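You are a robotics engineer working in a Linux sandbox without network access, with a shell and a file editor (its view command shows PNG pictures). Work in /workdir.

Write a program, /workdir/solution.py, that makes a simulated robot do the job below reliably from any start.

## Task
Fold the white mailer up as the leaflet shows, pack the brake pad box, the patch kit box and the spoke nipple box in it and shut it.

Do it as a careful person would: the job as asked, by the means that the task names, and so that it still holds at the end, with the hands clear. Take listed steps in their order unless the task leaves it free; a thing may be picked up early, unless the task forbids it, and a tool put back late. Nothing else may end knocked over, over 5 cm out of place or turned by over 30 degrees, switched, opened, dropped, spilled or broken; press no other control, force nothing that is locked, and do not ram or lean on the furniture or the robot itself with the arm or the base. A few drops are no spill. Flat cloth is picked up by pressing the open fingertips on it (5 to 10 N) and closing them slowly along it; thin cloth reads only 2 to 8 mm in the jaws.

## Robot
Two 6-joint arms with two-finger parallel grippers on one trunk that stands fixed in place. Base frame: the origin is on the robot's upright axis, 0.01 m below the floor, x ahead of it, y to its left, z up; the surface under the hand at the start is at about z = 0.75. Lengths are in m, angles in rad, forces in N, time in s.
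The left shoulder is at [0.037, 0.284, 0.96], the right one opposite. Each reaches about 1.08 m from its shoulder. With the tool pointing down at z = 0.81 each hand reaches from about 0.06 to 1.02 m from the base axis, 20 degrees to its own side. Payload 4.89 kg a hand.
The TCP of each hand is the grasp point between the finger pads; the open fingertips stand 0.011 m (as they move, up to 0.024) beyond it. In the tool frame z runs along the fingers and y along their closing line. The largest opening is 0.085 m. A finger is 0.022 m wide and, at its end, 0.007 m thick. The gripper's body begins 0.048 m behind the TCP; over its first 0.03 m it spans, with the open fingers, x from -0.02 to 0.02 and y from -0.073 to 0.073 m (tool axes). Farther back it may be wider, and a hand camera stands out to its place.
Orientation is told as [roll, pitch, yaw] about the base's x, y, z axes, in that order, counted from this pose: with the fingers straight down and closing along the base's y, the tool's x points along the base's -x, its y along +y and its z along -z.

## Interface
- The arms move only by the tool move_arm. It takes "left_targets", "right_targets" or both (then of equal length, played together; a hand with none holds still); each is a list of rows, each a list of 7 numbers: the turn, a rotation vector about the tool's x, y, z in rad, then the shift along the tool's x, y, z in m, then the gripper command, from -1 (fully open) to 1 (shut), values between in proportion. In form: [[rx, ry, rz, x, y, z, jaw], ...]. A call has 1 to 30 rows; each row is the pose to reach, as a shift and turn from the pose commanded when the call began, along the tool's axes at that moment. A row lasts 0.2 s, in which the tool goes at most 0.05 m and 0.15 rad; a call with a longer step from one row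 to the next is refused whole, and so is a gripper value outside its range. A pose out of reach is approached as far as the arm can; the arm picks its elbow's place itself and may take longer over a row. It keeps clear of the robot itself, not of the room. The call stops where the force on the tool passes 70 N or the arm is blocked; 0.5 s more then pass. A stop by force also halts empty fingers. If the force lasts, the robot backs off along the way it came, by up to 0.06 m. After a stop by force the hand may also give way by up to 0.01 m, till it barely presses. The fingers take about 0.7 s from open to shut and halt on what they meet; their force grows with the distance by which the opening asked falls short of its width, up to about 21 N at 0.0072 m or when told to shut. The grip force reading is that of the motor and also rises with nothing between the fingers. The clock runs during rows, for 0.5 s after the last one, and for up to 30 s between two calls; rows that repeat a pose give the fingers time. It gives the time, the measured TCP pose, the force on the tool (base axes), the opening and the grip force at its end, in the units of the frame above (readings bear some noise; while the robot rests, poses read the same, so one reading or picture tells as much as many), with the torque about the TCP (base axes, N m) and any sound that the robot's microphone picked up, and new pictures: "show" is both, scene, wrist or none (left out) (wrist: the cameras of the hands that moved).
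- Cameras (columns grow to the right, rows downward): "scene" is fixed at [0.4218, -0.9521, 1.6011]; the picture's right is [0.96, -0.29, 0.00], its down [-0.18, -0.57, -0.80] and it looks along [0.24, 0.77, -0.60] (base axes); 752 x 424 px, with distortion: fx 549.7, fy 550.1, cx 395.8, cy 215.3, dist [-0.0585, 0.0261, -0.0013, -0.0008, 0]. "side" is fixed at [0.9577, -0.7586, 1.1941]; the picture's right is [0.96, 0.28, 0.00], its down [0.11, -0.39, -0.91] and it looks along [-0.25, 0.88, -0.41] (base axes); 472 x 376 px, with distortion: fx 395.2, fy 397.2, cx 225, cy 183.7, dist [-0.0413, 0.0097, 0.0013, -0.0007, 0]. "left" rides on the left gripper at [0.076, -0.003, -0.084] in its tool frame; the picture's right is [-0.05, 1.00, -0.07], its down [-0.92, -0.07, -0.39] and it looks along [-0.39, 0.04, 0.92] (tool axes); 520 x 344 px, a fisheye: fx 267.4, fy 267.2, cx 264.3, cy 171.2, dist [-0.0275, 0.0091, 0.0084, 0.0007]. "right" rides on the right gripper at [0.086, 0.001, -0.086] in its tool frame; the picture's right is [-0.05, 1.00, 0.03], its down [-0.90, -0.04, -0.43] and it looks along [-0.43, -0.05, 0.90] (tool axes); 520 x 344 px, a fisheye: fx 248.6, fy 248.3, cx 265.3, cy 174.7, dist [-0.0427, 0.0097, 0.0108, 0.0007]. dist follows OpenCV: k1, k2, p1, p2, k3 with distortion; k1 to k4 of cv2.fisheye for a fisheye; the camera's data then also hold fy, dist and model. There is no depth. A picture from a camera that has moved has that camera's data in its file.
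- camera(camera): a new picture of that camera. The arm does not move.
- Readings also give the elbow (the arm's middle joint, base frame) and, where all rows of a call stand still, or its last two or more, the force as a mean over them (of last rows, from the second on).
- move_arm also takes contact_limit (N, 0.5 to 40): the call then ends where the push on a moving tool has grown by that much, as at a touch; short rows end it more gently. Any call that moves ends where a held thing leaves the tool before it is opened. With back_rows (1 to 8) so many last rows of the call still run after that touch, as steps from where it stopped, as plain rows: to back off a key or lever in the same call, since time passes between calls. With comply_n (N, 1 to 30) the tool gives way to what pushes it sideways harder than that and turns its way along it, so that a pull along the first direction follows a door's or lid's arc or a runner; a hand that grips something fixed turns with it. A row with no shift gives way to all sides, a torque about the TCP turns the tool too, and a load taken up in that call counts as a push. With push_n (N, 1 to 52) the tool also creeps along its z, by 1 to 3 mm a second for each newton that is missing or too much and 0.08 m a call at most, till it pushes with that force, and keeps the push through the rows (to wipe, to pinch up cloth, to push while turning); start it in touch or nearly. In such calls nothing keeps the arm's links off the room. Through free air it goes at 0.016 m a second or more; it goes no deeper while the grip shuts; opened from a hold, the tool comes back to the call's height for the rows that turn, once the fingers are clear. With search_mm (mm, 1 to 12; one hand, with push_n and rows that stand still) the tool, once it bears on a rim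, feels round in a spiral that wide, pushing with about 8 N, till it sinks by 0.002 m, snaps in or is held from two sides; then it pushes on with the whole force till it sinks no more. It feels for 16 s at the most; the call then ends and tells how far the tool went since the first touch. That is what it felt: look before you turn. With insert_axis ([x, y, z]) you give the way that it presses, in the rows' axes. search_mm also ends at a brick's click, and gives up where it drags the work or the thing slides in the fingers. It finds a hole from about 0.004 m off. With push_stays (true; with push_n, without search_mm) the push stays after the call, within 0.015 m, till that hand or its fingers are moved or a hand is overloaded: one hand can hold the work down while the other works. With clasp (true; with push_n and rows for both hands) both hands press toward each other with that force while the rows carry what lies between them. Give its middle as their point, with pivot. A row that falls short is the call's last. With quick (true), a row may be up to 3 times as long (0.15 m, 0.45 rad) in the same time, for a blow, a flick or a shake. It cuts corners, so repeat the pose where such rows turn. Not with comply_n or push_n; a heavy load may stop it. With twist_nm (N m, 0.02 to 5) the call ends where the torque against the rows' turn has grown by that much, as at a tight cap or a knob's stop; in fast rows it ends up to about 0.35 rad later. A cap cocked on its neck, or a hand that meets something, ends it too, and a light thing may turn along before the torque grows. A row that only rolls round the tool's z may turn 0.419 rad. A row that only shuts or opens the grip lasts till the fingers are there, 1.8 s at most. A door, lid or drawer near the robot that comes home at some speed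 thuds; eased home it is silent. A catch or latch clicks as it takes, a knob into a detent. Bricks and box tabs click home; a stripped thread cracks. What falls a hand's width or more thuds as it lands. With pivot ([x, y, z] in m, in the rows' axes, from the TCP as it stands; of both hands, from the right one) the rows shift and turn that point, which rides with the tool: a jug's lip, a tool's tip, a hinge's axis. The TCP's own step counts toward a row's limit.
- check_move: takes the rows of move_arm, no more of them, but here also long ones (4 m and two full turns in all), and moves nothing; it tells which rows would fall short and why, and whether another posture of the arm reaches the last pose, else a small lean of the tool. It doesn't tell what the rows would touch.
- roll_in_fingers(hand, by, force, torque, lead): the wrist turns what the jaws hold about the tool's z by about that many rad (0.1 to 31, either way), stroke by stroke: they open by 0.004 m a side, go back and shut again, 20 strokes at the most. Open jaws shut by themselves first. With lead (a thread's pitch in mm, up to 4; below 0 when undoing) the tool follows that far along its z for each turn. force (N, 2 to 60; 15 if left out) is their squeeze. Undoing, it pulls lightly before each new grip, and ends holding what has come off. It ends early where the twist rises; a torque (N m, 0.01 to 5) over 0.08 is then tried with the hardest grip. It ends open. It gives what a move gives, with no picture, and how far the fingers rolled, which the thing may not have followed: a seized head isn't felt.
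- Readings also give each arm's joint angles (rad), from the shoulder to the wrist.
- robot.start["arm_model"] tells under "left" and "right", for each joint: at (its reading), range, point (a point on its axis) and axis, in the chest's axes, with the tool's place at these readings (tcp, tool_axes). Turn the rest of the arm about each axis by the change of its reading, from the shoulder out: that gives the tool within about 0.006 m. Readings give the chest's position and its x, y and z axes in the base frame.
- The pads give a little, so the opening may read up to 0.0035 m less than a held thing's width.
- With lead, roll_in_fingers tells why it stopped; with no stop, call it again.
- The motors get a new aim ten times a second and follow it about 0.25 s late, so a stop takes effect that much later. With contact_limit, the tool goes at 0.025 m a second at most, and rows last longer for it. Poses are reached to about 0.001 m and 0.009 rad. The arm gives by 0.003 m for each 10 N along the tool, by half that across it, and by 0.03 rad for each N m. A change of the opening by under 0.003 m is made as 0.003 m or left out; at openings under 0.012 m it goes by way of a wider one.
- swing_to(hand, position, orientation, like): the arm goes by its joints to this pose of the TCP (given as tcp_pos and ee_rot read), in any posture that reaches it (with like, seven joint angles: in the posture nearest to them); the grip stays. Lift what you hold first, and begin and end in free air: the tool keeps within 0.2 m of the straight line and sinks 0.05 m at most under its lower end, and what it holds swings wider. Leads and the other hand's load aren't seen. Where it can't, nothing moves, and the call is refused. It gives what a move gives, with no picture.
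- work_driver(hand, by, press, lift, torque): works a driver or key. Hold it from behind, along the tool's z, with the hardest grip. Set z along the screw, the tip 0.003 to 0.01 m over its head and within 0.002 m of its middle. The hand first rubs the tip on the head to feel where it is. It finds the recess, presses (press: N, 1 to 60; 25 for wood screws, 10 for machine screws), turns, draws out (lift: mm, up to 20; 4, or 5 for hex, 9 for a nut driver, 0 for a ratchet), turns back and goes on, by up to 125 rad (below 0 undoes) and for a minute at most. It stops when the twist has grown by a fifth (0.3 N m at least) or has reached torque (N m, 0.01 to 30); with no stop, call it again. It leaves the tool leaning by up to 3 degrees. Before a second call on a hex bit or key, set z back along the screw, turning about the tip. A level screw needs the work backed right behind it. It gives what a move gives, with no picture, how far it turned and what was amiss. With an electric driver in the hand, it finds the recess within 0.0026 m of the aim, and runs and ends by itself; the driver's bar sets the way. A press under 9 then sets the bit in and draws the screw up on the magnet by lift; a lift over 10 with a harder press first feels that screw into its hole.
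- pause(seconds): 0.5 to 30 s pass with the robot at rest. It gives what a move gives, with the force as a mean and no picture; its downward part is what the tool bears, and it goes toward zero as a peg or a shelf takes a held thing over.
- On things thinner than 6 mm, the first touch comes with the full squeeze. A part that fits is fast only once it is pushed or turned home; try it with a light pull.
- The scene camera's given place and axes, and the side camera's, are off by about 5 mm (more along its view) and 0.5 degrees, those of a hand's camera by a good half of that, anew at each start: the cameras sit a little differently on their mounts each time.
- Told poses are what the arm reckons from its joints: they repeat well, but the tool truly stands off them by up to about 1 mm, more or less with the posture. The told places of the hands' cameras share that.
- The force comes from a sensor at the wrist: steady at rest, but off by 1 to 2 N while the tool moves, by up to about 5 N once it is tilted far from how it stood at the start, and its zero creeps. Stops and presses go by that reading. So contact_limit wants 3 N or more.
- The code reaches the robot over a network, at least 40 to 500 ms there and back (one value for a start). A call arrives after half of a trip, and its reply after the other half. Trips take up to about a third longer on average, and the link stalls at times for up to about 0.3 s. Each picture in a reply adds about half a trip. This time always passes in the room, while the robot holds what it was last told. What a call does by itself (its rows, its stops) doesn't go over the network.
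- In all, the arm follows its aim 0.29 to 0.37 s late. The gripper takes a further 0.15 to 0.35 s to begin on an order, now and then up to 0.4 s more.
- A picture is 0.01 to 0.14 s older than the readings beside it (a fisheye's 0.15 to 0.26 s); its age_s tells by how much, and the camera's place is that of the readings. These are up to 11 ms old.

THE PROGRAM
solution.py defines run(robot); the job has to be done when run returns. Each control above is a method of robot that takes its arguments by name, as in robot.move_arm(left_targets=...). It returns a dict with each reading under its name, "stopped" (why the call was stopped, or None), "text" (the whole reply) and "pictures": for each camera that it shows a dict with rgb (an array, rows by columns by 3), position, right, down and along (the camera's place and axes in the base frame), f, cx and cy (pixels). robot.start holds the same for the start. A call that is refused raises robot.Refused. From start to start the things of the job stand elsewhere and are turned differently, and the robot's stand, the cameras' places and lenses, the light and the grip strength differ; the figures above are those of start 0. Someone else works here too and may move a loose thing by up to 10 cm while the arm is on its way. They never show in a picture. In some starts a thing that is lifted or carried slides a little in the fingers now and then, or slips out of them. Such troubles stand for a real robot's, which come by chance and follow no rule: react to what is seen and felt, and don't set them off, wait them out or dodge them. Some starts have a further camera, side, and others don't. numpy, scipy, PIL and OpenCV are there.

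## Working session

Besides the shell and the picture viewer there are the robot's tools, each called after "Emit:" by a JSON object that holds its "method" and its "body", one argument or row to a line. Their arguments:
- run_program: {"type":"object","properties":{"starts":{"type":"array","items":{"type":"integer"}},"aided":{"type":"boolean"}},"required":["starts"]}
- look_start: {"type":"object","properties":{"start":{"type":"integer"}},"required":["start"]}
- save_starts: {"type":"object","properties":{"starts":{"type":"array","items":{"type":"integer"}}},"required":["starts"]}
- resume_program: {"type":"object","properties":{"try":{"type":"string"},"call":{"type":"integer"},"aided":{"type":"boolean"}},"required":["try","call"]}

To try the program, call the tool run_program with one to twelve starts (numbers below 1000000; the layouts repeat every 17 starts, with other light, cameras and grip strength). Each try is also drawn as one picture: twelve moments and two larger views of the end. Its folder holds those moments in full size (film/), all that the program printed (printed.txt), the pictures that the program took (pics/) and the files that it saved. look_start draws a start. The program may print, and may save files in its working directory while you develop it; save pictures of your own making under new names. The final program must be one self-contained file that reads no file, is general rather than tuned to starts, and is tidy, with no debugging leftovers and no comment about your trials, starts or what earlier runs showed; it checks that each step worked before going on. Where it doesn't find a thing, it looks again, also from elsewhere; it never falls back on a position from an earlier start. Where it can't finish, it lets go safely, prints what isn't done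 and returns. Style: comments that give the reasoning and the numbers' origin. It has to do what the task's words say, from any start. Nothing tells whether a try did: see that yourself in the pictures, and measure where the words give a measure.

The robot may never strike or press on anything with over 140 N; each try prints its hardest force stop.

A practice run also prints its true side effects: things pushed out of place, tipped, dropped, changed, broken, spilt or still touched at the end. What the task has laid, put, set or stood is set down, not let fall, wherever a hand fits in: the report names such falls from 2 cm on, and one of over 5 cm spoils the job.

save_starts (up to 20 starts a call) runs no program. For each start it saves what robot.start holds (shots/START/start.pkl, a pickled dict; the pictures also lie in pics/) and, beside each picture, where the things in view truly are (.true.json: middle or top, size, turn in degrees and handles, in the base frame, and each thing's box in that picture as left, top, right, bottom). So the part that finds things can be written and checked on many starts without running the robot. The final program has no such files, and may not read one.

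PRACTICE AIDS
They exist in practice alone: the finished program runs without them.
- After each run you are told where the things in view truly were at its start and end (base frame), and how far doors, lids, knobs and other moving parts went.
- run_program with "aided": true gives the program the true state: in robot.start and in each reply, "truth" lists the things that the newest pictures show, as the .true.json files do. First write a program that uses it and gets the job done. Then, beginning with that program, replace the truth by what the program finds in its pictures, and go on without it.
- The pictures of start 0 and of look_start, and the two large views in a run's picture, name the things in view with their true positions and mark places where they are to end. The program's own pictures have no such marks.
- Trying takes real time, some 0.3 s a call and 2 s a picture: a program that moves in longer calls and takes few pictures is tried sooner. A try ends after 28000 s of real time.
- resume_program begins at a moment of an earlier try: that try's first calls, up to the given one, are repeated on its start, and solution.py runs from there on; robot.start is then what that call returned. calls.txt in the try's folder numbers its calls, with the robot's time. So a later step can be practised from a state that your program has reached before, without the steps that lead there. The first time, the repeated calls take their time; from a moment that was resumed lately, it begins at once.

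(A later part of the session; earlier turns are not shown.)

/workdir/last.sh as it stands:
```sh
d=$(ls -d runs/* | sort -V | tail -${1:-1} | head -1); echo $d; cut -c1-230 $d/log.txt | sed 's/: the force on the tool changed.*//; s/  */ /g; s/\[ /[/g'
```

View /workdir/v/a.png

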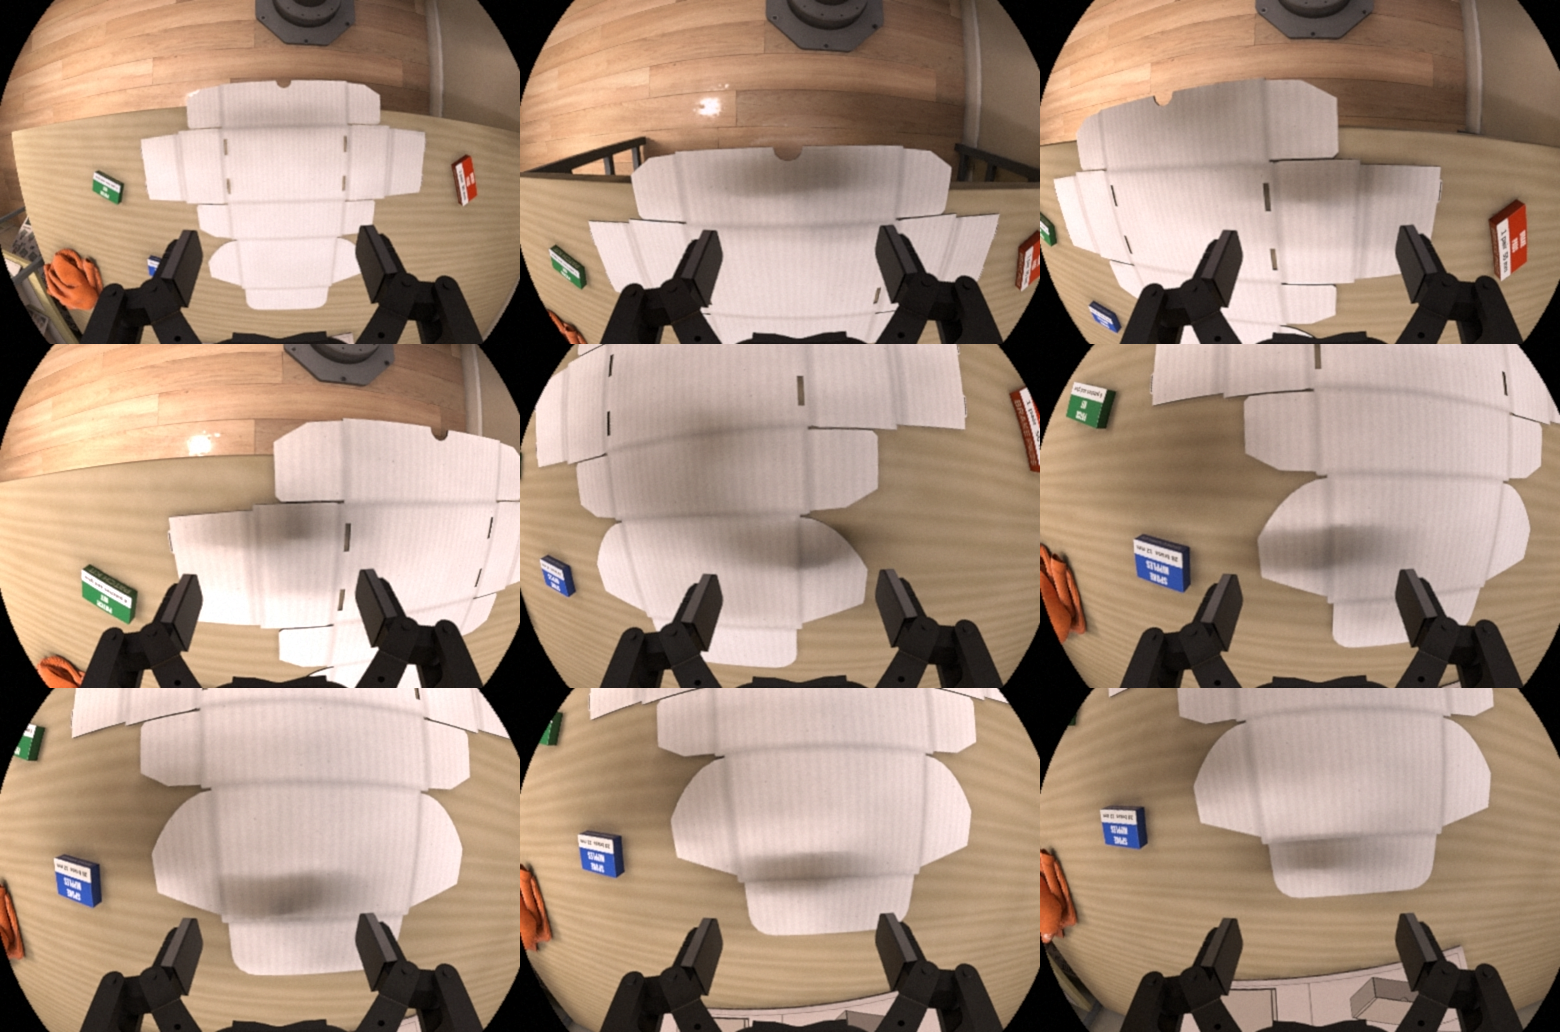

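```bash
cd /workdir && mkdir -p old && cp base.py e.py old/
cat > base2.py <<'E'
import numpy as np, pickle, builtins
from scipy.spatial.transform import Rotation as Rot
np.set_printoptions(precision=1,suppress=True,linewidth=200)
_log=open('log.txt','w')
def print(*a): builtins.print(*a,file=_log,flush=True)
R0=np.diag([-1.,1,-1]); L,R_=1,-1; NAME={1:'left',-1:'right'}
def rz(d): return Rot.from_euler('z',d,degrees=True).as_matrix()
def rx(d): return Rot.from_euler('x',d,degrees=True).as_matrix()
def ry(d): return Rot.from_euler('y',d,degrees=True).as_matrix()
def sd(a): return np.sin(np.radians(a))
def cd(a): return np.cos(np.radians(a))
V=lambda *a: np.array(a,float)
UP=V(0,0,1)
def tool(s,out=0,fwd=0,spin=0,turn=0):
    return rz(s*turn)@ry(-fwd)@rx(-s*out)@rz(-s*spin)@R0
def tiplen(gap):
    return 24.0-56.9+np.sqrt(57.15**2-(gap/2-5.0)**2)
def span(a,b,step): return np.linspace(a,b,int(np.ceil(abs(b-a)/step))+1)
SH={'front wall':'F','back wall':'B','lid':'Lid','tuck flap':'T','left lid wing':'lW','right lid wing':'rW','left front ear':'lfE','right front ear':'rfE','left back ear':'lbE','right back ear':'rbE','left outer wall':'lO','right outer wall':'rO','left wall top':'lT','right wall top':'rT','left inner wall':'lI','right inner wall':'rI'}
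PIV={'back wall':(56.3,0),'front wall':(-56.3,0),'left back ear':(89.6,90),'left front ear':(-89.7,90),'left inner wall':(0,165.15),'left lid wing':(174.85,82.1),'left outer wall':(0,93.4),'left wall top':(0,158.25),'lid':(121.4,0),'tuck flap':(230.9,0)}
PIV.update({k.replace('left','right'):(v[0],-v[1]) for k,v in PIV.items() if 'left' in k})
class Bot:
    def __init__(b,robot):
        b.r=robot; b.st=robot.start; b.cmd={}; b.truth={}; b.pics=[]; b.n=0; b.o=None
        for s in NAME: b.cmd[s]=[*b.meas(s),b.gap(s)]
        b.upd(robot.start)
    def upd(b,r):
        b.fresh={t['name']:t for t in r.get('truth') or []}; b.truth.update(b.fresh)
    def gap(b,s): return b.st[NAME[s]+'_finger_gap']*1000
    def meas(b,s):
        h=NAME[s]; return np.array(b.st[h+'_tcp_pos'])*1000,Rot.from_euler('xyz',b.st[h+'_ee_rot']).as_matrix()@R0
    def tip(b,s):
        p,R=b.meas(s); return b.M.T@(p-b.o+R[:,2]*tiplen(b.gap(s)))
    def cur(b,s):
        p,R,g=b.cmd[s]; return b.M.T@(p-b.o+R[:,2]*tiplen(g)),b.M.T@R,g
    def rel(b,s,d,g=None):
        p,R,g0=b.cur(s); return p+d,R,g0 if g is None else g
    def force(b,s): return b.M.T@np.array(b.st[NAME[s]+'_contact_force'])
    def sync(b,s): b.cmd[s][:2]=b.meas(s)
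    def world(b,p,R,g):
        R=b.M@R; return [b.o+b.M@p-R[:,2]*tiplen(g),R,g]
    def move(b,paths,v=40,w=7.5,hold=0,tag='',**kw):
        paths={s:[b.cur(s)]+list(p) for s,p in paths.items()}
        n=max(map(len,paths.values())); rows={s:[] for s in paths}
        for p in paths.values(): p+=[p[-1]]*(n-len(p))
        for i in range(1,n):
            rv={s:Rot.from_matrix(p[i-1][1].T@p[i][1]).as_rotvec() for s,p in paths.items()}
            k=int(np.ceil(max(max(np.linalg.norm(p[i][0]-p[i-1][0])/v,np.degrees(np.linalg.norm(rv[s]))/w,1) for s,p in paths.items())))
            for s,p in paths.items():
                for t in np.arange(1,k+1)/k:
                    rows[s].append(b.world(p[i-1][0]*(1-t)+p[i][0]*t,p[i-1][1]@Rot.from_rotvec(rv[s]*t).as_matrix(),p[i-1][2]*(1-t)+p[i][2]*t))
        for s in rows: rows[s]+=[rows[s][-1]]*hold
        for a in range(0,len(rows[s]),30):
            args={}
            for s in rows:
                p0,Rc,_=b.cmd[s]
                args[NAME[s]+'_targets']=[[float(x) for x in(*Rot.from_matrix(Rc.T@R).as_rotvec(),*(Rc.T@(p-p0)/1000),np.clip(1-g/42.5,-1,1))] for p,R,g in rows[s][a:a+30]]
            b.st=b.r.move_arm(**args,**kw); b.upd(b.st); b.n+=1
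            for s in rows:
                b.cmd[s]=list(rows[s][a:a+30][-1])
                e=np.linalg.norm(b.meas(s)[0]-b.cmd[s][0])
                if b.st['stopped'] or 'push_n' in kw or e>12:
                    if e>20 and not b.st['stopped'] and not kw: print('SHORT',s,e)
                    b.sync(s)
            if b.st['stopped']: break
        if tag or (b.st['stopped'] and 'contact_limit' not in kw): b.log(tag,list(rows))
        return b.st['stopped']
    def go(b,paths,**kw):
        for i in range(2):
            if not b.move(paths,hold=1,**kw): break
        for s in paths: b.sync(s)
    def log(b,tag,hs=()):
        ex=[l for l in b.st['text'].split('\n') if l and not l.startswith(('left_','right_','chest','time','head','left joints','right joints'))]
        print(f"[{b.n}|{b.st['time']:.0f}] {tag}",*[f"{NAME[s][0]}:{b.tip(s)} F{b.force(s)} g{b.gap(s):.1f}" for s in hs],b.angles(),*ex)
    def ang(b,k): return b.truth['white mailer '+k]['now']
    def angles(b):
        d={v:round(b.fresh['white mailer '+k]['now']) for k,v in SH.items() if 'white mailer '+k in b.fresh}
        m=b.fresh.get('white mailer')
        if m: d['M']=f"{np.round(b.M.T@(np.array(m['centre'])*1000-b.o)).astype(int)}{m['yaw']+90:.0f}/{m['tilt']}"
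        old=b.__dict__.setdefault('old',{})
        o=' '.join(f'{k}={v}' for k,v in d.items() if old.get(k,0)!=v); old.update(d)
        return o
    def cam(b,c,tag=''):
        c=NAME.get(c,c)
        r=b.r.camera(camera=c); b.n+=1; b.upd(r); q=r['pictures'][c]; q['truth']=b.fresh; q['tag']=tag; q['name']=c; q['st']={k:v for k,v in b.st.items() if k.startswith(('left_','right_'))}; b.pics.append(q); print('  cam',b.n,c,tag,b.angles()); return q
    def wait(b,t,tag='wait'):
        b.st=b.r.pause(seconds=t); b.n+=1; b.upd(b.st); b.log(tag)
    def done(b):
        print('END',b.n,b.old); pickle.dump(b.pics,open('pics.pkl','wb'))
    def trueframe(b,z=None):
        T=b.fresh; m=T.get('white mailer') or b.truth['white mailer']; A=[(0,0)];B=[m['centre']]
        z=z or (b.o[2] if b.o is not None else 1000*(m['centre'][2]-.0015+sum(m['foot_top_z'])-.003)/3)
        for k,v in PIV.items():
            t=T.get('white mailer '+k)
            if t and t['pivot'][2]*1000<z+3: A.append(v);B.append(t['pivot'])
        A=np.array(A);B=np.array(B)*1000
        a=(A[:,0]+1j*A[:,1]);c=B[:,0]+1j*B[:,1]
        r=((c-c.mean())*np.conj(a-a.mean())).sum()+4000*np.exp(1j*np.radians(m['yaw']+90)); r/=abs(r)
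        o=c.mean()-r*a.mean(); b.o=V(o.real,o.imag,z); b.M=rz(np.degrees(np.angle(r)))
        print('frame',b.o,round(np.degrees(np.angle(r)),2))
    def press(b,s,n):
        b.move({s:[b.cur(s)]},hold=4,push_n=n,push_stays=True,insert_axis=[float(x) for x in b.cmd[s][1].T@-UP],tag='press')
E
cat > steps.py <<'E'
def edge_lift(b,s,hinge,out,r,R,g,off,u,n,upto,bite=0,back=None):
    """hinge: point on the crease; out: unit vector to the free edge; off: pad's contact point from the tip; u: push direction"""
    p=hinge+r*out-off-7*u
    b.go({s:[(p+60*UP,R,g),(p+6*UP,R,g)]}); f0=b.force(s)
    hit=b.move({s:[(p-1.5*UP,R,g)]},v=2,contact_limit=3,tag='table')
    if hit:
        for i in range(4):
            f=(b.force(s)-f0)[2]
            if f>1.5: break
            b.move({s:[b.rel(s,-UP*(3-f)*.35)]},hold=2,tag='down')
    b.move({s:[b.rel(s,u*7)]},v=3,hold=2,tag='slide')
    for i in range(6):
        F=b.force(s)-f0; f=-F@u-.4*max(0,F[2])
        if f>n-1: break
        b.move({s:[b.rel(s,u*min(3,(n-f)/2.5))]},hold=2,tag='pre')
    p=b.cur(s)[0]
    arc=lambda a:(p-r*out+(r-bite*min(1,a/30))*(out*cd(a)+UP*sd(a))+n*.4*((1-cd(a))*out-sd(a)*UP),R,g)
    for A in((1,2,4,8,12),span(15,30,5),span(35,60,5),span(65,upto,5)):
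        b.move({s:[arc(a) for a in A]},v=9,tag='lift')
    if back: b.move({s:[arc(a) for a in span(upto,back,5)]},tag='back')
    a=back or upto
    b.go({s:[b.rel(s,15*(out*cd(a)+UP*sd(a))),b.rel(s,15*out*cd(a)+UP*45)]},v=15,tag='off')
def hold_floor(b,s,x,y):
    R=tool(s,out=30,spin=90)
    b.go({s:[(V(x,y,70),R,0),(V(x,y,9),R,0)]}); b.press(s,30)
def let_go(b,s,g=None):
    if g: b.move({s:[b.rel(s,V(0,0,0),g)]},hold=2)
    p,R,g=b.cur(s)
    b.go({s:[b.rel(s,12*UP),b.rel(s,12*UP-R[:,2]*45)]},v=20)
def park(b,s,g=85):
    b.go({s:[(V(-40,s*200,190),tool(s,out=25,spin=60),g)]})
def walls(b,s):
    hold_floor(b,-s,-20,s*25)
    R=rz(s*10)@ry(2.5)@tool(s,spin=90)
    off=42.5*R[:,1]*np.sign(R[0,1])
    edge_lift(b,s,V(56.3,s*103,0),V(1,0,0),161,R,85,off,V(-cd(19),-s*sd(19),0),6,95,back=50)
    let_go(b,-s); hold_floor(b,-s,10,s*30)
    b.go({s:[(V(-130,s*70,190),R0,0)]})
    edge_lift(b,s,V(-56.3,s*30,0),V(-1,0,0),64.7,R0,0,V(11,0,0),V(1,0,0),11,90,bite=.5)
    let_go(b,-s); park(b,s)
    R=tool(-s,out=15,spin=90)
    b.go({-s:[(V(0,-s*190,60),R,85),(V(0,-s*190,7),R,85)]}); b.press(-s,25)
    b.cam(s,'lifted'); b.trueframe()
    R=tool(s,spin=90)
    def path(a,d,y,r,h,half):
        c=V(d*56.3,y,1.5)+(r-h)*V(d*cd(a),0,sd(a))+1.5*V(d*sd(a),0,-cd(a))
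        if a<90: c+=h*V(d*cd(a),0,sd(a)-1)
        return c+V(d*half,0,0)
    back=lambda a:(path(a,1,s*110,163,15,-42.5),R,85)
    p=back(28)[0]
    b.go({s:[(p+110*UP,R,85),(p,R,85)]},tag='under')
    for A in(span(30,90,5),span(95,135,5),(140,),(145,),(149,)):
        b.move({s:[back(a) for a in A]},tag='over')
    b.wait(15)
    b.move({s:[back(a) for a in span(140,70,4)]},tag='rest')
    b.go({s:[b.rel(s,40*UP),b.rel(s,V(-100,s*30,40))]},tag='rest')
    front=lambda a:(path(a,-1,s*45,64.7,13,11),R0,0)
    p=front(25)[0]
    b.go({s:[(p+V(-3,0,90),R0,0),(p+V(-3,0,0),R0,0)]},tag='under')
    for A in(span(30,90,7.5),span(97,135,7.5),(140,),(145,)):
        b.move({s:[front(a) for a in A]},tag='over')
    b.wait(15)
    b.go({s:[front(a) for a in span(140,60,10)]+[(V(-110,s*45,120),R0,0)]},tag='rest')
    park(b,s); b.cam(s,'walls'); b.trueframe()
    let_go(b,-s)
def hold_front(b,s):
    R=tool(s,out=35,spin=90); p=V(-58,s*22,38)
    b.go({s:[(p-R[:,2]*90,R,40),(p,R,40)]})
    b.move({s:[(p,R,0)]},hold=4); b.move({s:[(p+V(1.7,0,-2),R,0)]},hold=1,tag='pinch')
def ears(b,s):
    def tipat(d,t,z,rho=38): return V(d*57,s*90,z)+rho*V(-d*sd(t),s*cd(t),0)+12.5*V(d*cd(t),s*sd(t),0)
    def back(t):
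        k=np.clip((t-25)/125,0,1)
        return tipat(1,t,18),tool(s,out=40-20*k,spin=90,turn=90*k),0
    p,R,g=back(-20)
    b.go({s:[(p-R[:,2]*130,R,0),(p,R,0)]},tag='behind')
    for A in(span(-10,60,10),span(70,120,10),span(130,160,10)):
        b.move({s:[back(t) for t in A]},tag='ear')
    b.wait(2)
    b.move({s:[back(t) for t in span(150,60,10)]},tag='rest')
    p,R,g=b.cur(s)
    front=lambda t:(tipat(-1,t,35),R0,0)
    q=front(-20)[0]
    b.go({s:[(p-R[:,2]*90,R,0),(q+60*UP,R0,0),(q,R0,0)]},tag='behind')
    for A in(span(-10,120,10),span(130,160,10)):
        b.move({s:[front(t) for t in A]},tag='ear')
    b.wait(2)
    b.move({s:[front(t) for t in span(150,60,10)]},tag='rest')
    b.go({s:[b.rel(s,70*UP)]})
    park(b,s); b.cam(s,'ears'); b.trueframe()
def side_up(b,s):
    edge_lift(b,s,V(0,s*93.4,0),V(0,s,0),134.1,tool(s,spin=90),0,V(0,-s*11,0),V(0,-s,0),5,88,bite=1.5,back=55)
    b.cam(s,'side'); b.trueframe()
def roll(b,s):
    g=52;h=15
    def pose(y,z,g=g): return V(-3,s*(y+7+g/2),z),R0,g
    up=lambda a:pose(93.4+134*cd(a)+1.5+4*cd(a),1.5+134*sd(a)-h)
    over=lambda t:pose(93.4-6.9*sd(t/2)-47*sd(t)+1.5*cd(t),66.4+6.9*cd(t/2)+47*cd(t)+1.5*sd(t))
    p=up(30)[0]
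    b.go({s:[(p+110*UP,R0,g),(p,R0,g)]},tag='under')
    for A in(span(30,60,5),span(65,90,5)): b.move({s:[up(a) for a in A]},tag='up')
    for A in(span(0,45,7.5),span(52,90,7.5)): b.move({s:[over(a) for a in A]},tag='over')
    b.cam('side')
    for z,g in((60,52),(48,50),(36,44),(28,34),(22,24),(20,16),(20,10)):
        b.move({s:[(V(-3,s*(95.5+(g-10)*.1-g/2),z),R0,g)]},v=4,tag='in')
    b.move({s:[(V(-3,s*90,20),R0,0)]},hold=4,tag='pinch')
    b.move({s:[b.rel(s,V(0,0,0),30)]},hold=3,tag='open')
    b.go({s:[b.rel(s,90*UP)]}); park(b,s); b.cam(s,'rolled'); b.trueframe()
E
cat > e.py <<'E'
def run(robot):
    b=Bot(robot); b.trueframe()
    try:
        walls(b,1)
        hold_front(b,-1); ears(b,1)
    finally: b.done()
E
cat > mk.sh <<'E'
cat base2.py steps.py e.py > solution.py; python3 -m py_compile solution.py
E
sh mk.sh
```

```text
(no output)
```

Emit:
{"method": "run_program", "body": {
  "starts": [0],
  "aided": true
}}

```text
start 0: the program ran to its end; ended at 169 s after 70 calls; force stops 0; side effects: mailer front is still touched; picture: runs/014_start0/film.png
truly, at the start (base frame, m): white mailer middle [0.609, 0.014, 0.751], turned -75.0 degrees; brake pad box middle [0.556, 0.347, 0.758], turned 41.0 degrees; white mailer inside top [0.613, 0.015, 0.753], turned -75.0 degrees; patch kit box middle [0.716, -0.285, 0.757], turned -100.0 degrees; spoke nipple box middle [0.855, -0.164, 0.758], turned -88.0 degrees; white mailer left wall top middle [0.568, 0.171, 0.751], turned to 0.0 degrees (shut 90.0, open 0.0); white mailer left inner wall middle [0.559, 0.205, 0.751], turned to 0.0 degrees (shut 90.0, open 0.0); white mailer left outer wall middle [0.577, 0.136, 0.751], turned to -0.0 degrees (shut 90.0, open 0.0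); white mailer left back ear middle [0.665, 0.148, 0.751], turned to 0.0 degrees (shut 90.0, open 0.0); white mailer left front ear middle [0.495, 0.103, 0.751], turned to -0.0 degrees (shut 90.0, open 0.0); white mailer left lid wing middle [0.753, 0.162, 0.751], turned to 0.0 degrees (shut 90.0, open 0.0); white mailer back wall middle [0.695, 0.037, 0.751], turned to -0.0 degrees (shut 90.0, open 0.0); white mailer front wall middle [0.523, -0.008, 0.751], turned to -0.0 degrees (shut 90.0, open 0.0); white mailer right inner wall middle [0.659, -0.176, 0.751], turned to 0.0 degrees (shut 90.0, open 0.0); white mailer lid middle [0.78, 0.059, 0.751], turned to -0.0 degrees (shut 90.0, open 0.0); white mailer right wall top middle [0.65, -0.142, 0.751], turned to 0.0 degrees (shut 90.0, open 0.0)
truly, at the end (base frame, m): white mailer middle [0.618, 0.012, 0.751], turned -77.0 degrees; brake pad box middle [0.556, 0.347, 0.758], turned 41.0 degrees; white mailer inside top [0.622, 0.012, 0.753], turned -77.0 degrees; patch kit box middle [0.716, -0.285, 0.757], turned -100.0 degrees; spoke nipple box middle [0.855, -0.164, 0.758], turned -88.0 degrees; white mailer front wall middle [0.563, -0.001, 0.783], turned to 89.6 degrees (shut 90.0, open 0.0); white mailer right front ear middle [0.588, -0.113, 0.782], turned to -1.1 degrees (shut 90.0, open 0.0); white mailer right outer wall middle [0.646, -0.111, 0.751], turned to 0.0 degrees (shut 90.0, open 0.0); white mailer left front ear middle [0.568, 0.091, 0.783], turned to 92.0 degrees (shut 90.0, open 0.0); white mailer back wall middle [0.681, 0.026, 0.783], turned to 75.2 degrees (shut 90.0, open 0.0); white mailer right back ear middle [0.707, -0.086, 0.781], turned to -1.2 degrees (shut 90.0, open 0.0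); white mailer right wall top middle [0.654, -0.146, 0.751], turned to -0.2 degrees (shut 90.0, open 0.0); white mailer lid middle [0.695, 0.029, 0.869], turned to 9.4 degrees (shut 90.0, open 0.0); white mailer left back ear middle [0.637, 0.111, 0.788], turned to 84.0 degrees (shut 90.0, open 0.0); white mailer right lid wing middle [0.718, -0.074, 0.869], turned to 0.0 degrees (shut 90.0, open 0.0); white mailer left lid wing middle [0.67, 0.132, 0.869], turned to 1.4 degrees (shut 90.0, open 0.0)
truly, parts that move: white mailer left wall top turns from 90 (shut) to 0 (open) degrees: 0 at the start, 0 to 0 on the way, 0 at the end; white mailer left inner wall turns from 90 (shut) to 0 (open) degrees: 0 at the start, 0 to 0 on the way, -0 at the end; white mailer left outer wall turns from 90 (shut) to 0 (open) degrees: -0 at the start, -0 to 0.1 on the way, 0 at the end; white mailer left back ear turns from 90 (shut) to 0 (open) degrees: 0 at the start, -1.3 to 150.5 on the way, 84 at the end; white mailer left front ear turns from 90 (shut) to 0 (open) degrees: -0 at the start, -6.2 to 163.9 on the way, 92 at the end; white mailer left lid wing turns from 90 (shut) to 0 (open) degrees: 0 at the start, 0 to 6.4 on the way, 1.4 at the end; white mailer back wall turns from 90 (shut) to 0 (open) degrees: -0 at the start, -0 to 89.1 on the way, 75.2 at the end; white mailer front wall turns from 90 (shut) to 0 (open) degrees: -0 at the start, -0 to 139.1 on the way, 89.6 at the end
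```

```bash
cd /workdir && sh last.sh
```

```text
runs/014_start0
frame [609.3 14.3 749.8] 14.66
[2|6] press r:[-19.9 24.8 7.3] F[-9. 0.4 30.4] g0.0 M=[0 0 1]15/0
[4|11] table l:[182.4 98.2 2.2] F[-0.1 -0.1 0.2] g85.0 M=[1 -1 1]15/0 stopped in row 5 (left hand)
[5|13] down l:[183.2 98.4 1.9] F[-0.9 0.8 3.8] g85.4 M=[1 0 1]15/0
[6|14] slide l:[177.5 96.1 1.9] F[2. 1.1 2.4] g85.0 
[7|16] pre l:[177.2 96. 2. ] F[8. 0.9 1.2] g85.4 
[8|18] lift l:[173.7 95.9 33.7] F[7.9 0.3 0. ] g85.4 B=7 Lid=7 lW=4
[9|20] lift l:[155.3 95.9 80.2] F[5.9 2.5 1.3] g85.4 B=19 Lid=15 lW=6
[10|23] lift l:[98.2 95.5 140.4] F[5.4 4.6 4.6] g85.4 B=47 Lid=17
[11|26] lift l:[3.2 94.5 159.8] F[1.3 0.8 1.3] g85.0 B=81 Lid=22 lW=5 M=[1 -1 1]15/0
[12|29] back l:[118.7 94.9 121.8] F[0.5 1.1 0.5] g85.0 B=44 Lid=11 lW=2 M=[1 0 1]15/0
[13|31] off l:[128.1 95.2 167.2] F[-0.2 0.1 -0.5] g85.0 B=33 Lid=9 lW=1
[16|36] press r:[9.9 30.9 7.2] F[-9.7 -0.3 31. ] g0.0 M=[1 -1 1]15/0
[19|42] table l:[-139.2 30. -1.5] F[-0. 0.2 0. ] g0.0 
[20|44] slide l:[-132.4 30. -1.1] F[-0.6 0.1 -0.1] g0.0 
[21|45] pre l:[-130.3 30.3 -1.5] F[-4.3 0.4 -0.2] g0.0 M=[2 -1 1]15/0
[22|46] pre l:[-129.1 30.1 -1.3] F[-6.9 1. 0.5] g0.0 M=[4 0 1]14/0
[23|48] pre l:[-128.1 30.2 -1.4] F[-9. 1. 1.4] g0.0 M=[5 -1 1]14/0
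[24|49] pre l:[-128. 30.3 -1.4] F[-10.7 0.9 1.7] g0.0 
[25|50] lift l:[-125.9 30.3 9.5] F[-10.2 1.4 -2. ] g0.0 F=10
[26|52] lift l:[-119.8 30.3 28.1] F[-12.9 1.2 1.3] g0.0 F=27 Lid=8 M=[6 -1 1]14/0
[27|54] lift l:[-95.4 29.9 52. ] F[-7.6 1.3 5. ] g0.0 F=60
[28|56] lift l:[-64. 29.8 59.1] F[-3.4 -0.4 2.2] g0.0 F=89
[29|57] off l:[-62.7 29.6 104. ] F[-0.1 0. -0.7] g0.0 F=43
[33|66] press r:[-0.3 -189.6 5.3] F[-7.9 1.5 25.1] g85.4 B=32 M=[2 -2 1]14/0
 cam 34 left lifted 
frame [612. 12.8 749.8] 14.15
[35|69] under l:[157.5 110.4 61.2] F[0. 0.2 -0.4] g85.0 M=[0 0 1]14/0
[36|72] over l:[15.3 110.2 149.3] F[1.5 0.6 -0.6] g85.0 Lid=17 lW=2
[37|75] over l:[-89.9 109.8 107. ] F[1.2 -0.7 0.4] g85.0 
[38|76] over l:[-98.4 109.7 97.8] F[0.3 -0.2 1.2] g85.0 
[39|77] over l:[-106.3 109.4 87.8] F[0.2 1. 1.1] g85.0 
[40|77] over l:[-111.7 109.2 79. ] F[2.1 0.3 1.4] g85.0 Lid=22 lW=3 rbE=-1
[41|93] wait Lid=21 rbE=-2
[42|97] rest l:[70.7 110. 139.2] F[-0.3 0.6 0.3] g85.0 B=80 Lid=10 lW=2 lbE=-1 rbE=-1
[43|99] rest l:[-29.5 140. 178.9] F[0.5 0.1 -0.5] g85.0 
[44|103] under l:[-129.4 45.4 13.6] F[0.1 0.2 -0.2] g0.0 
[45|106] over l:[-68.9 45.2 53.3] F[-2.7 1.8 -0.4] g0.0 F=87 M=[3 -1 2]14/0
[46|108] over l:[-31. 44.6 40.8] F[-1.9 1.6 3. ] g0.0 F=130 M=[4 -1 1]13/0
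[47|109] over l:[-27.8 44.6 38. ] F[-2.3 1.5 3.4] g0.0 F=135
[48|110] over l:[-25.8 44.3 36. ] F[-5.5 1. 6.8] g0.0 F=138 lfE=-2 rfE=-2
[49|125] wait F=139 lfE=-6 rfE=-6
[50|128] rest l:[-109.5 44.6 120.2] F[0.8 0.3 -0.8] g0.0 F=83 lfE=-1 rfE=-1
 cam 52 left walls 
frame [616.1 13.3 749.8] 13.36
[56|137] pinch r:[-56.1 -22.1 38.4] F[-2.6 1.4 5.3] g2.7 F=90 B=78 Lid=9 M=[2 -2 1]13/0
[57|140] behind l:[82. 121.2 17.3] F[1.4 2.6 -0.9] g0.0 lbE=2
[58|142] ear l:[30.6 119.9 18.1] F[1.6 3.6 -2.2] g0.0 B=89 lbE=58 M=[1 -1 1]14/0
[59|144] ear l:[17.2 82.1 18. ] F[-0.2 3.1 -1.8] g0.0 B=86 lbE=115 M=[2 -2 1]13/0
[60|146] ear l:[32.1 58.8 17.9] F[-1.2 2.1 -1.3] g0.0 B=76 lbE=150
[61|148] wait 
[62|151] rest l:[29.8 119.3 18.9] F[0.1 2.2 -1.9] g0.0 B=75 lbE=84
[63|155] behind l:[-82. 121. 34.8] F[0.1 0.4 -0.3] g0.0 
[64|158] ear l:[-17.9 82.1 35.4] F[0.5 1.6 -0.5] g0.0 F=89 lfE=125 M=[2 -3 1]13/0
[65|160] ear l:[-31.6 59.1 35.6] F[1.2 0.8 -0.8] g0.0 lfE=164
[66|162] wait lW=1
[67|165] rest l:[-30.2 119.9 35.5] F[0.7 -0.4 -0.5] g0.0 F=90 lfE=92 M=[1 -3 1]13/0
 cam 70 left ears M=[2 -2 1]13/0
frame [618.1 11.6 749.8] 13.02
END 70 {'F': 90, 'B': 75, 'lfE': 92, 'rfE': -1, 'lbE': 84, 'rbE': -1, 'lO': 0, 'rO': 0, 'lT': 0, 'rT': 0, 'lI': 0, 'M': '[2 -2 1]13/0', 'Lid': 9, 'T': 0, 'lW': 1, 'rW': 0, 'rI': 0}
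```

```bash
cd /workdir && tail -4 runs/014_start0/calls.txt | cut -c1-150; cat > e.py <<'E'
def run(robot):
    b=Bot(robot); b.trueframe(749.8)
    try:
        let_go(b,-1,35); park(b,-1); b.cam(-1,'ears'); b.trueframe()
        hold_front(b,1); ears(b,-1)
        side_up(b,-1); b.cam('side')
        roll(b,-1); b.cam('side')
    finally: b.done()
E
sh mk.sh
```

```text
67 164.7 s move_arm
68 165.9 s move_arm
69 168.6 s move_arm
70 168.6 s camera
```

Emit:
{"method": "resume_program", "body": {
  "try": "014_start0",
  "call": 69,
  "aided": true
}}

```text
start 0: the program ran to its end; ended at 267 s after 56 calls; force stops 1, the hardest at 78 N; side effects: mailer front is still touched; picture: runs/015_start0/film.png
truly, at the start (base frame, m): white mailer middle [0.609, 0.014, 0.751], turned -75.0 degrees; brake pad box middle [0.556, 0.347, 0.758], turned 41.0 degrees; white mailer inside top [0.613, 0.015, 0.753], turned -75.0 degrees; patch kit box middle [0.716, -0.285, 0.757], turned -100.0 degrees; spoke nipple box middle [0.855, -0.164, 0.758], turned -88.0 degrees; white mailer left wall top middle [0.568, 0.171, 0.751], turned to 0.0 degrees (shut 90.0, open 0.0); white mailer left inner wall middle [0.559, 0.205, 0.751], turned to 0.0 degrees (shut 90.0, open 0.0); white mailer left outer wall middle [0.577, 0.136, 0.751], turned to -0.0 degrees (shut 90.0, open 0.0); white mailer left back ear middle [0.665, 0.148, 0.751], turned to 0.0 degrees (shut 90.0, open 0.0); white mailer left front ear middle [0.495, 0.103, 0.751], turned to -0.0 degrees (shut 90.0, open 0.0); white mailer left lid wing middle [0.753, 0.162, 0.751], turned to 0.0 degrees (shut 90.0, open 0.0); white mailer back wall middle [0.695, 0.037, 0.751], turned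 to -0.0 degrees (shut 90.0, open 0.0); white mailer front wall middle [0.523, -0.008, 0.751], turned to -0.0 degrees (shut 90.0, open 0.0); white mailer right inner wall middle [0.659, -0.176, 0.751], turned to 0.0 degrees (shut 90.0, open 0.0); white mailer lid middle [0.78, 0.059, 0.751], turned to -0.0 degrees (shut 90.0, open 0.0); white mailer right wall top middle [0.65, -0.142, 0.751], turned to 0.0 degrees (shut 90.0, open 0.0)
truly, at the end (base frame, m): white mailer middle [0.614, 0.011, 0.758], turned -77.0 degrees; brake pad box middle [0.556, 0.347, 0.758], turned 41.0 degrees; white mailer inside top [0.618, 0.012, 0.76], turned -77.0 degrees; patch kit box middle [0.716, -0.285, 0.757], turned -100.0 degrees; spoke nipple box middle [0.855, -0.164, 0.758], turned -88.0 degrees; white mailer front wall middle [0.559, 0.001, 0.791], turned to 90.6 degrees (shut 90.0, open 0.0); white mailer left front ear middle [0.564, 0.093, 0.782], turned to 91.7 degrees (shut 90.0, open 0.0); white mailer left back ear middle [0.633, 0.113, 0.788], turned to 83.6 degrees (shut 90.0, open 0.0); white mailer left outer wall middle [0.586, 0.134, 0.751], turned to 4.4 degrees (shut 90.0, open 0.0); white mailer back wall middle [0.678, 0.028, 0.79], turned to 73.7 degrees (shut 90.0, open 0.0); white mailer right front ear middle [0.604, -0.082, 0.796], turned to 87.1 degrees (shut 90.0, open 0.0); white mailer left wall top middle [0.578, 0.169, 0.751], turned to 0.2 degrees (shut 90.0, open 0.0); white mailer right wall top middle [0.644, -0.116, 0.823], turned to 30.7 degrees (shut 90.0, open 0.0); white mailer right inner wall middle [0.637, -0.088, 0.84], turned to 67.7 degrees (shut 90.0, open 0.0); white mailer lid middle [0.693, 0.039, 0.875], turned to 8.1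 degrees (shut 90.0, open 0.0); white mailer right back ear middle [0.675, -0.066, 0.802], turned to 85.5 degrees (shut 90.0, open 0.0)
truly, parts that move: white mailer left wall top turns from 90 (shut) to 0 (open) degrees: 0 at the start, 0 to 0.2 on the way, 0.2 at the end; white mailer left inner wall turns from 90 (shut) to 0 (open) degrees: 0 at the start, 0 to 0 on the way, -0 at the end; white mailer left outer wall turns from 90 (shut) to 0 (open) degrees: -0 at the start, -0 to 4.4 on the way, 4.4 at the end; white mailer left back ear turns from 90 (shut) to 0 (open) degrees: 0 at the start, -1.3 to 150.5 on the way, 83.6 at the end; white mailer left front ear turns from 90 (shut) to 0 (open) degrees: -0 at the start, -6.2 to 163.9 on the way, 91.7 at the end; white mailer left lid wing turns from 90 (shut) to 0 (open) degrees: 0 at the start, 0 to 6.4 on the way, 1.4 at the end; white mailer back wall turns from 90 (shut) to 0 (open) degrees: -0 at the start, -0 to 89.1 on the way, 73.7 at the end; white mailer front wall turns from 90 (shut) to 0 (open) degrees: -0 at the start, -0 to 139.1 on the way, 90.6 at the end
```

```bash
cd /workdir && sh last.sh
```

```text
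runs/015_start0
frame [618.1 11.6 749.8] 13.02
 cam 4 right ears lW=1 lfE=92 rfE=-1 lbE=84 rbE=-1 M=[0 0 1]13/0
frame [618.2 12. 749.8] 12.96
[7|179] pinch l:[-56.6 22.2 37.7] F[0.1 1.9 3.8] g2.7 F=90 B=74 Lid=9 M=[0 1 1]13/0
SHORT -1 20.98952638358935
[8|181] behind r:[89.8 -131.5 34.7] F[17.9 -21.1 31.6] g0.0 F=92 B=66 rbE=-7 M=[-5 6 2]14/1
[9|182] ear r:[85.1 -129.7 29.9] F[-1.5 0.5 -0.7] g0.0 F=91 B=68 rbE=-2 rO=1 M=[-6 9 4]13/1 stops so far: 1, the hardest at 78 N stopped in row 3 (right hand): the force on the tool passed its limit at 78 N (the readings ar
[10|185] ear r:[18.1 -83.4 19.5] F[-1.6 -0.3 -0.7] g0.0 B=87 rbE=110 M=[-6 9 3]13/1 stops so far: 1, the hardest at 78 N
[11|187] ear r:[32.5 -60.6 19.7] F[-1.6 -0.7 -0.1] g0.0 B=72 rbE=153 M=[-5 8 3]14/1 stops so far: 1, the hardest at 78 N
[12|189] wait stops so far: 1, the hardest at 78 N
[13|192] rest r:[30.9 -121. 20.4] F[-1.5 0.6 -0.6] g0.0 rbE=86 M=[-6 7 3]13/1 stops so far: 1, the hardest at 78 N
[14|196] behind r:[-81.2 -123.4 36.9] F[-0. -0.6 0.1] g0.0 M=[-7 8 3]13/1 stops so far: 1, the hardest at 78 N
[15|199] ear r:[-17.9 -81.8 34.9] F[0. -0.7 -0.3] g0.0 rfE=114 M=[-5 8 3]14/1 stops so far: 1, the hardest at 78 N
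[16|200] ear r:[-31.6 -58.6 35.1] F[0.1 -0.8 -0.6] g0.0 rfE=150 M=[-6 9 3]13/1 stops so far: 1, the hardest at 78 N
[17|203] wait stops so far: 1, the hardest at 78 N
[18|206] rest r:[-29.6 -119.6 35. ] F[0.1 0.3 -0.2] g0.0 rfE=84 M=[-7 8 3]13/1 stops so far: 1, the hardest at 78 N
 cam 21 right ears 
frame [610. 18. 749.8] 13.0
[23|214] table r:[-0.3 -245.3 -0.7] F[0.1 0.2 2.2] g0.0 M=[0 0 3]13/1 stops so far: 1, the hardest at 78 N
[24|215] slide r:[-0.1 -239. -0.4] F[-0. -1.9 2.5] g0.0 stops so far: 1, the hardest at 78 N
[25|216] pre r:[0.2 -238. -0.4] F[-0.6 -4.1 1.8] g0.0 M=[0 1 3]13/1 stops so far: 1, the hardest at 78 N
[26|218] pre r:[0.2 -238. -0.4] F[-0.3 -4. 1.9] g0.0 stops so far: 1, the hardest at 78 N
[27|219] pre r:[0.2 -238. -0.4] F[-0.3 -4.1 1.9] g0.0 stops so far: 1, the hardest at 78 N
[28|220] pre r:[0.3 -237.5 -0.4] F[-0.6 -5.2 2.2] g0.0 stops so far: 1, the hardest at 78 N
[29|222] lift r:[0.4 -234. 25.7] F[0.1 -4.6 0.4] g0.0 rO=6 rT=8 rI=7 M=[0 2 3]13/1 stops so far: 1, the hardest at 78 N
[30|224] lift r:[0.2 -217.7 64. ] F[0.2 -2.2 0. ] g0.0 rO=16 rT=15 rI=14 M=[0 1 3]13/1 stops so far: 1, the hardest at 78 N
[31|227] lift r:[-0.4 -168.7 112.1] F[-0.2 -1.3 0.3] g0.0 rfE=87 rO=45 rT=21 rI=13 M=[0 0 3]13/1 stops so far: 1, the hardest at 78 N
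[32|230] lift r:[-0.6 -108.2 128.8] F[-0.1 -0.7 0.3] g0.0 rfE=89 rO=78 rT=16 rI=8 stops so far: 1, the hardest at 78 N
[33|233] back r:[-0.8 -178.5 105.6] F[0.2 -0.1 -0.6] g0.0 rfE=88 rO=51 rT=10 rI=3 stops so far: 1, the hardest at 78 N
[34|234] off r:[-0.6 -186.6 150.9] F[-0.2 0.3 -0.7] g0.0 rfE=87 rT=8 rI=1 stops so far: 1, the hardest at 78 N
 cam 35 right side 
frame [610. 18. 749.8] 13.0
 cam 36 side 
[37|238] under r:[-2.9 -247.9 53.4] F[0. 0.1 -0.4] g52.6 rO=36 stops so far: 1, the hardest at 78 N
[38|240] up r:[-3. -196.9 103. ] F[-0.3 -0.3 -0.5] g52.3 rfE=88 rO=57 rT=10 rI=2 stops so far: 1, the hardest at 78 N
[39|242] up r:[-2.7 -127.3 120. ] F[0.2 -0.3 0. ] g52.3 rfE=89 rbE=88 rO=86 rT=13 rI=5 stops so far: 1, the hardest at 78 N
[40|244] over r:[-2.7 -91.8 107. ] F[0.3 -1.7 0.2] g52.3 rfE=90 rbE=93 rO=90 rT=30 rI=14 M=[0 1 3]13/1 stops so far: 1, the hardest at 78 N
[41|246] over r:[-2.9 -74.1 73.4] F[0.3 0.3 2.7] g52.6 rbE=100 rT=65 rI=22 M=[0 0 3]13/1 stops so far: 1, the hardest at 78 N
 cam 42 side 
[43|248] in r:[-2.8 -73.5 61. ] F[0.2 -0.5 3.1] g53.0 rbE=99 rT=57 rI=47 stops so far: 1, the hardest at 78 N
[44|249] in r:[-2.7 -74.3 48.9] F[-0.5 0. 3.3] g51.1 rbE=96 rT=50 rI=72 M=[1 0 3]13/1 stops so far: 1, the hardest at 78 N
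[45|251] in r:[-2.4 -76.1 39.6] F[-1.4 2.6 7.5] g46.8 rbE=93 rT=42 rI=93 stops so far: 1, the hardest at 78 N
[46|252] in r:[-2.5 -78.2 37.4] F[-4.2 5.2 20.8] g39.4 rbE=90 rO=89 rT=38 rI=104 M=[1 -1 2]13/1 stops so far: 1, the hardest at 78 N
[47|253] in r:[-2.3 -81.3 37. ] F[-8. 5.7 33.7] g31.2 rbE=89 rT=37 rI=109 stops so far: 1, the hardest at 78 N
[48|255] in r:[-1.8 -85.3 32.7] F[-10. 11.1 57.9] g22.2 F=90 rO=90 rT=43 rI=115 M=[2 -1 2]13/1 stops so far: 1, the hardest at 78 N
[49|257] in r:[-0.8 -90. 13.1] F[-0.2 1.8 1.6] g17.5 F=91 B=73 rbE=90 rT=52 rI=119 M=[2 -4 2]13/0 stops so far: 1, the hardest at 78 N stopped in row 4 (right hand): the held thing left the tool; the commanded pose is now t
[50|259] pinch r:[-1.8 -90. 18.4] F[1.5 1.1 -3.4] g20.3 B=74 lO=2 rT=51 rI=117 M=[1 -6 4]12/2 stops so far: 1, the hardest at 78 N
[51|262] open r:[-2.6 -86.6 21.9] F[0.1 10.8 2.8] g35.1 F=90 rbE=89 lO=1 rO=89 rT=40 rI=111 M=[1 -8 2]12/0 stops so far: 1, the hardest at 78 N
[52|263] r:[-3.2 -89.7 109.4] F[0.1 0.3 -0.5] g28.9 F=91 Lid=8 rfE=87 rbE=86 lO=4 rO=51 rT=31 rI=68 M=[3 -7 8]13/4 stops so far: 1, the hardest at 78 N stopped in row 4 (right hand): the held thing left the tool; the command
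 cam 55 right rolled M=[2 -8 9]13/4
frame [614. 10.9 749.8] 12.86
 cam 56 side M=[0 0 8]13/4
END 56 {'lW': 1, 'rW': 0, 'lfE': 92, 'rfE': 87, 'lbE': 84, 'rbE': 86, 'rO': 51, 'lT': 0, 'rT': 31, 'lI': 0, 'rI': 68, 'M': '[0 0 8]13/4', 'F': 91, 'B': 74, 'Lid': 8, 'lO': 4}
```

```bash
cd /workdir && ls runs/015_start0/film runs/015_start0/pics | tr '\n' ' '; python3 - <<'E'
from PIL import Image
import glob
fs=sorted(glob.glob('runs/015_start0/pics/*side.png'))[-3:]
o=Image.new('RGB',(1600,900))
for i,f in enumerate(fs): o.paste(Image.open(f).crop((60,60,330,290)).resize((533,454),Image.LANCZOS),(533*i,0))
for i,f in enumerate(sorted(glob.glob('runs/015_start0/pics/*right.png'))[-3:]): o.paste(Image.open(f),(533*i,470))
o.crop((0,0,1600,820)).save('v/a.png')
E
```

```text
runs/015_start0/film: 00_0s.png 01_20s.png 02_32s.png 03_50s.png 04_69s.png 05_99s.png 06_125s.png 07_148s.png 08_178s.png 09_212s.png 10_238s.png 11_267s.png  runs/015_start0/pics: 095_right.json 095_right.png 115_right.json 115_right.png 131_right.json 131_right.png 132_side.json 132_side.png 139_side.json 139_side.png 154_right.json 154_right.png 155_side.json 155_side.png 
```

View /workdir/v/a.png

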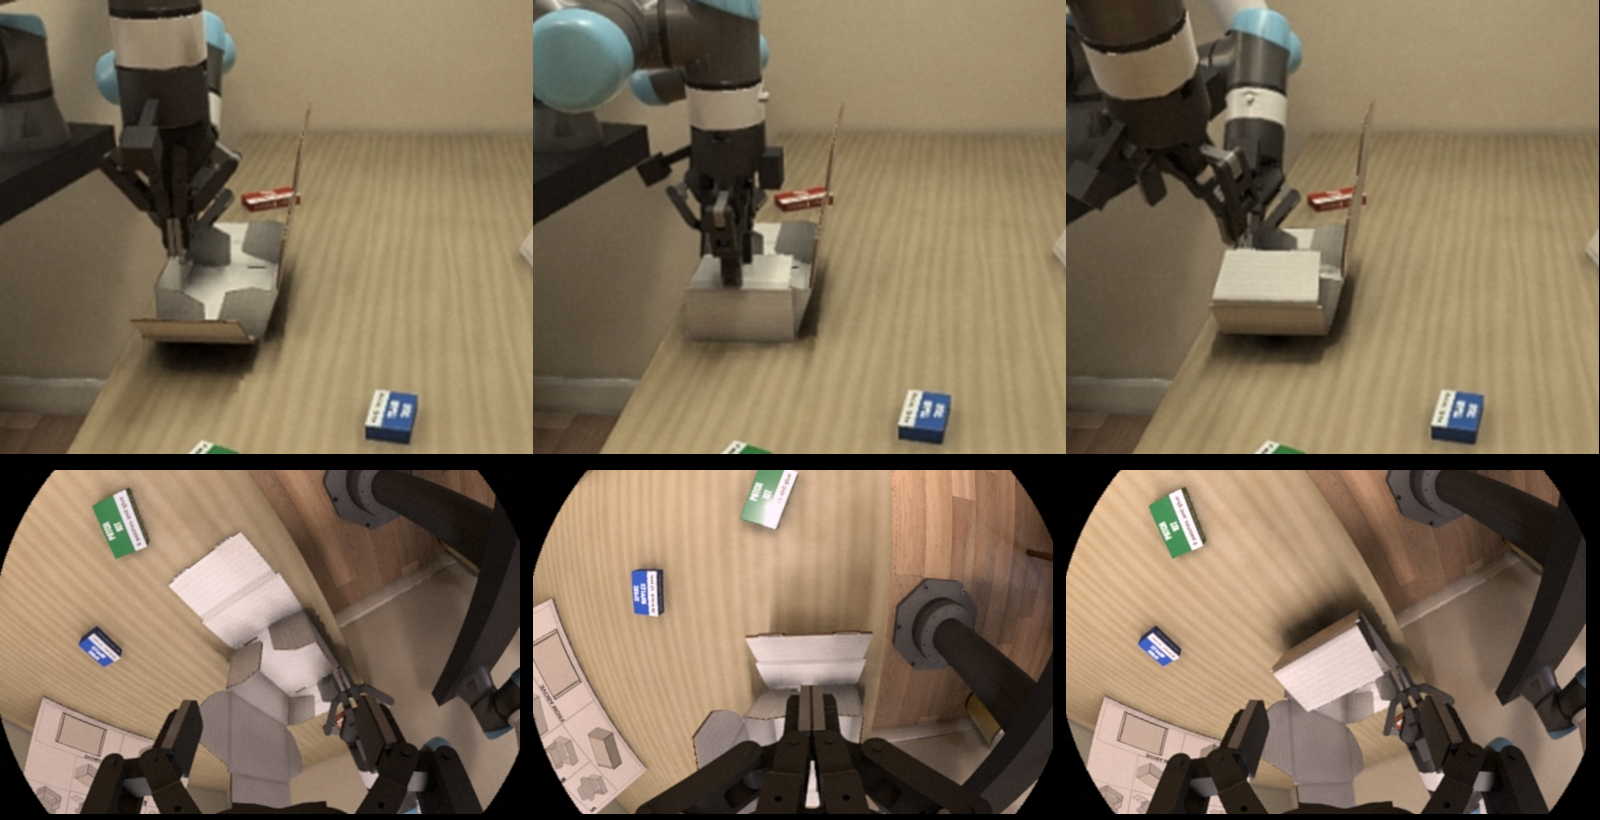

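```bash
cd /workdir && python3 - <<'E'
s=open('steps.py').read()
a=s.index("    for A in(span(30,90,5),span(95,135,5)"); z=s.index("    front=lambda a:(path")
s=s[:a]+'''    b.move({s:[back(a) for a in span(30,90,5)]},tag='up')
    rod=lambda a,l=90,g=0:(V(56.3+65.1*cd(a)+70*cd(l),s*110,1.5+65.1*sd(a)+70*sd(l)),tool(s,spin=90,fwd=l-90),g)
    b.move({s:[b.rel(s,-12*UP),(rod(90)[0]-V(8,0,0),R,22)]},v=6,hold=1)
    b.move({s:[rod(90)]},v=3,hold=3,tag='pinch')
    for A in(span(95,135,5),(140,),(145,),(150,),(155,)):
        b.move({s:[rod(a) for a in A]},tag='over')
    b.wait(12)
    b.move({s:[rod(a) for a in span(150,90,7)]},tag='back')
    b.move({s:[rod(90,100)]},hold=2,tag='lid')
    b.move({s:[rod(90,85)]},tag='lid')
    b.move({s:[rod(90,85,g) for g in span(0,60,8)]},hold=2,tag='open')
    b.go({s:[b.rel(s,50*UP,60),b.rel(s,V(-100,s*30,50),0)]},tag='rest')
'''+s[z:]
s=s.replace("161,R,85,off,V(-cd(19),-s*sd(19),0),6,95,back=50)","163.5,R,85,off,V(-cd(19),-s*sd(19),0),5.5,95,bite=-.5,back=45)")
s=s.replace("span(97,135,7.5),(140,),(145,))","span(97,135,7.5),(140,145,150))")
s=s.replace("b.cam(s,'lifted'); ","").replace("b.cam(s,'walls'); ","").replace("b.cam(s,'ears'); ","").replace("b.cam(s,'side'); ","").replace("b.cam(s,'rolled'); ","").replace("    b.cam('side')\n","")
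s=s.replace("""    def tipat(d,t,z,rho=38): return V(d*57,s*90,z)+rho*V(-d*sd(t),s*cd(t),0)+12.5*V(d*cd(t),s*sd(t),0)""",
"""    lean={1:90-b.ang('back wall'),-1:b.ang('front wall')-90}
    def tipat(d,t,z,rho=38): return V(d*56.3,s*90,0)+ry(lean[d])@(z*UP+rho*V(-d*sd(t),s*cd(t),0)+12.5*V(d*cd(t),s*sd(t),0))""")
s=s.replace("p,R,g=back(-20)","p,R,g=back(0); p=p+V(25,0,0)")
open('steps.py','w').write(s)
E
cat > e.py <<'E'
def run(robot):
    b=Bot(robot); b.trueframe()
    try:
        walls(b,1)
        hold_front(b,-1); b.trueframe(); ears(b,1)
        let_go(b,-1,35); park(b,-1); b.trueframe()
        hold_front(b,1); b.trueframe(); ears(b,-1)
        side_up(b,-1)
        roll(b,-1); b.cam('side'); b.cam(-1)
    finally: b.done()
E
sh mk.sh; sed -i 's/s\/  \*\/ \/g;/s\/stops so far.*N\/\/; s\/  *\/ \/g;/' last.sh; cat last.sh
```

```text
d=$(ls -d runs/* | sort -V | tail -${1:-1} | head -1); echo $d; cut -c1-230 $d/log.txt | sed 's/: the force on the tool changed.*//; s/stops so far.*N//; s/  */ /g; s/\[ /[/g'
```

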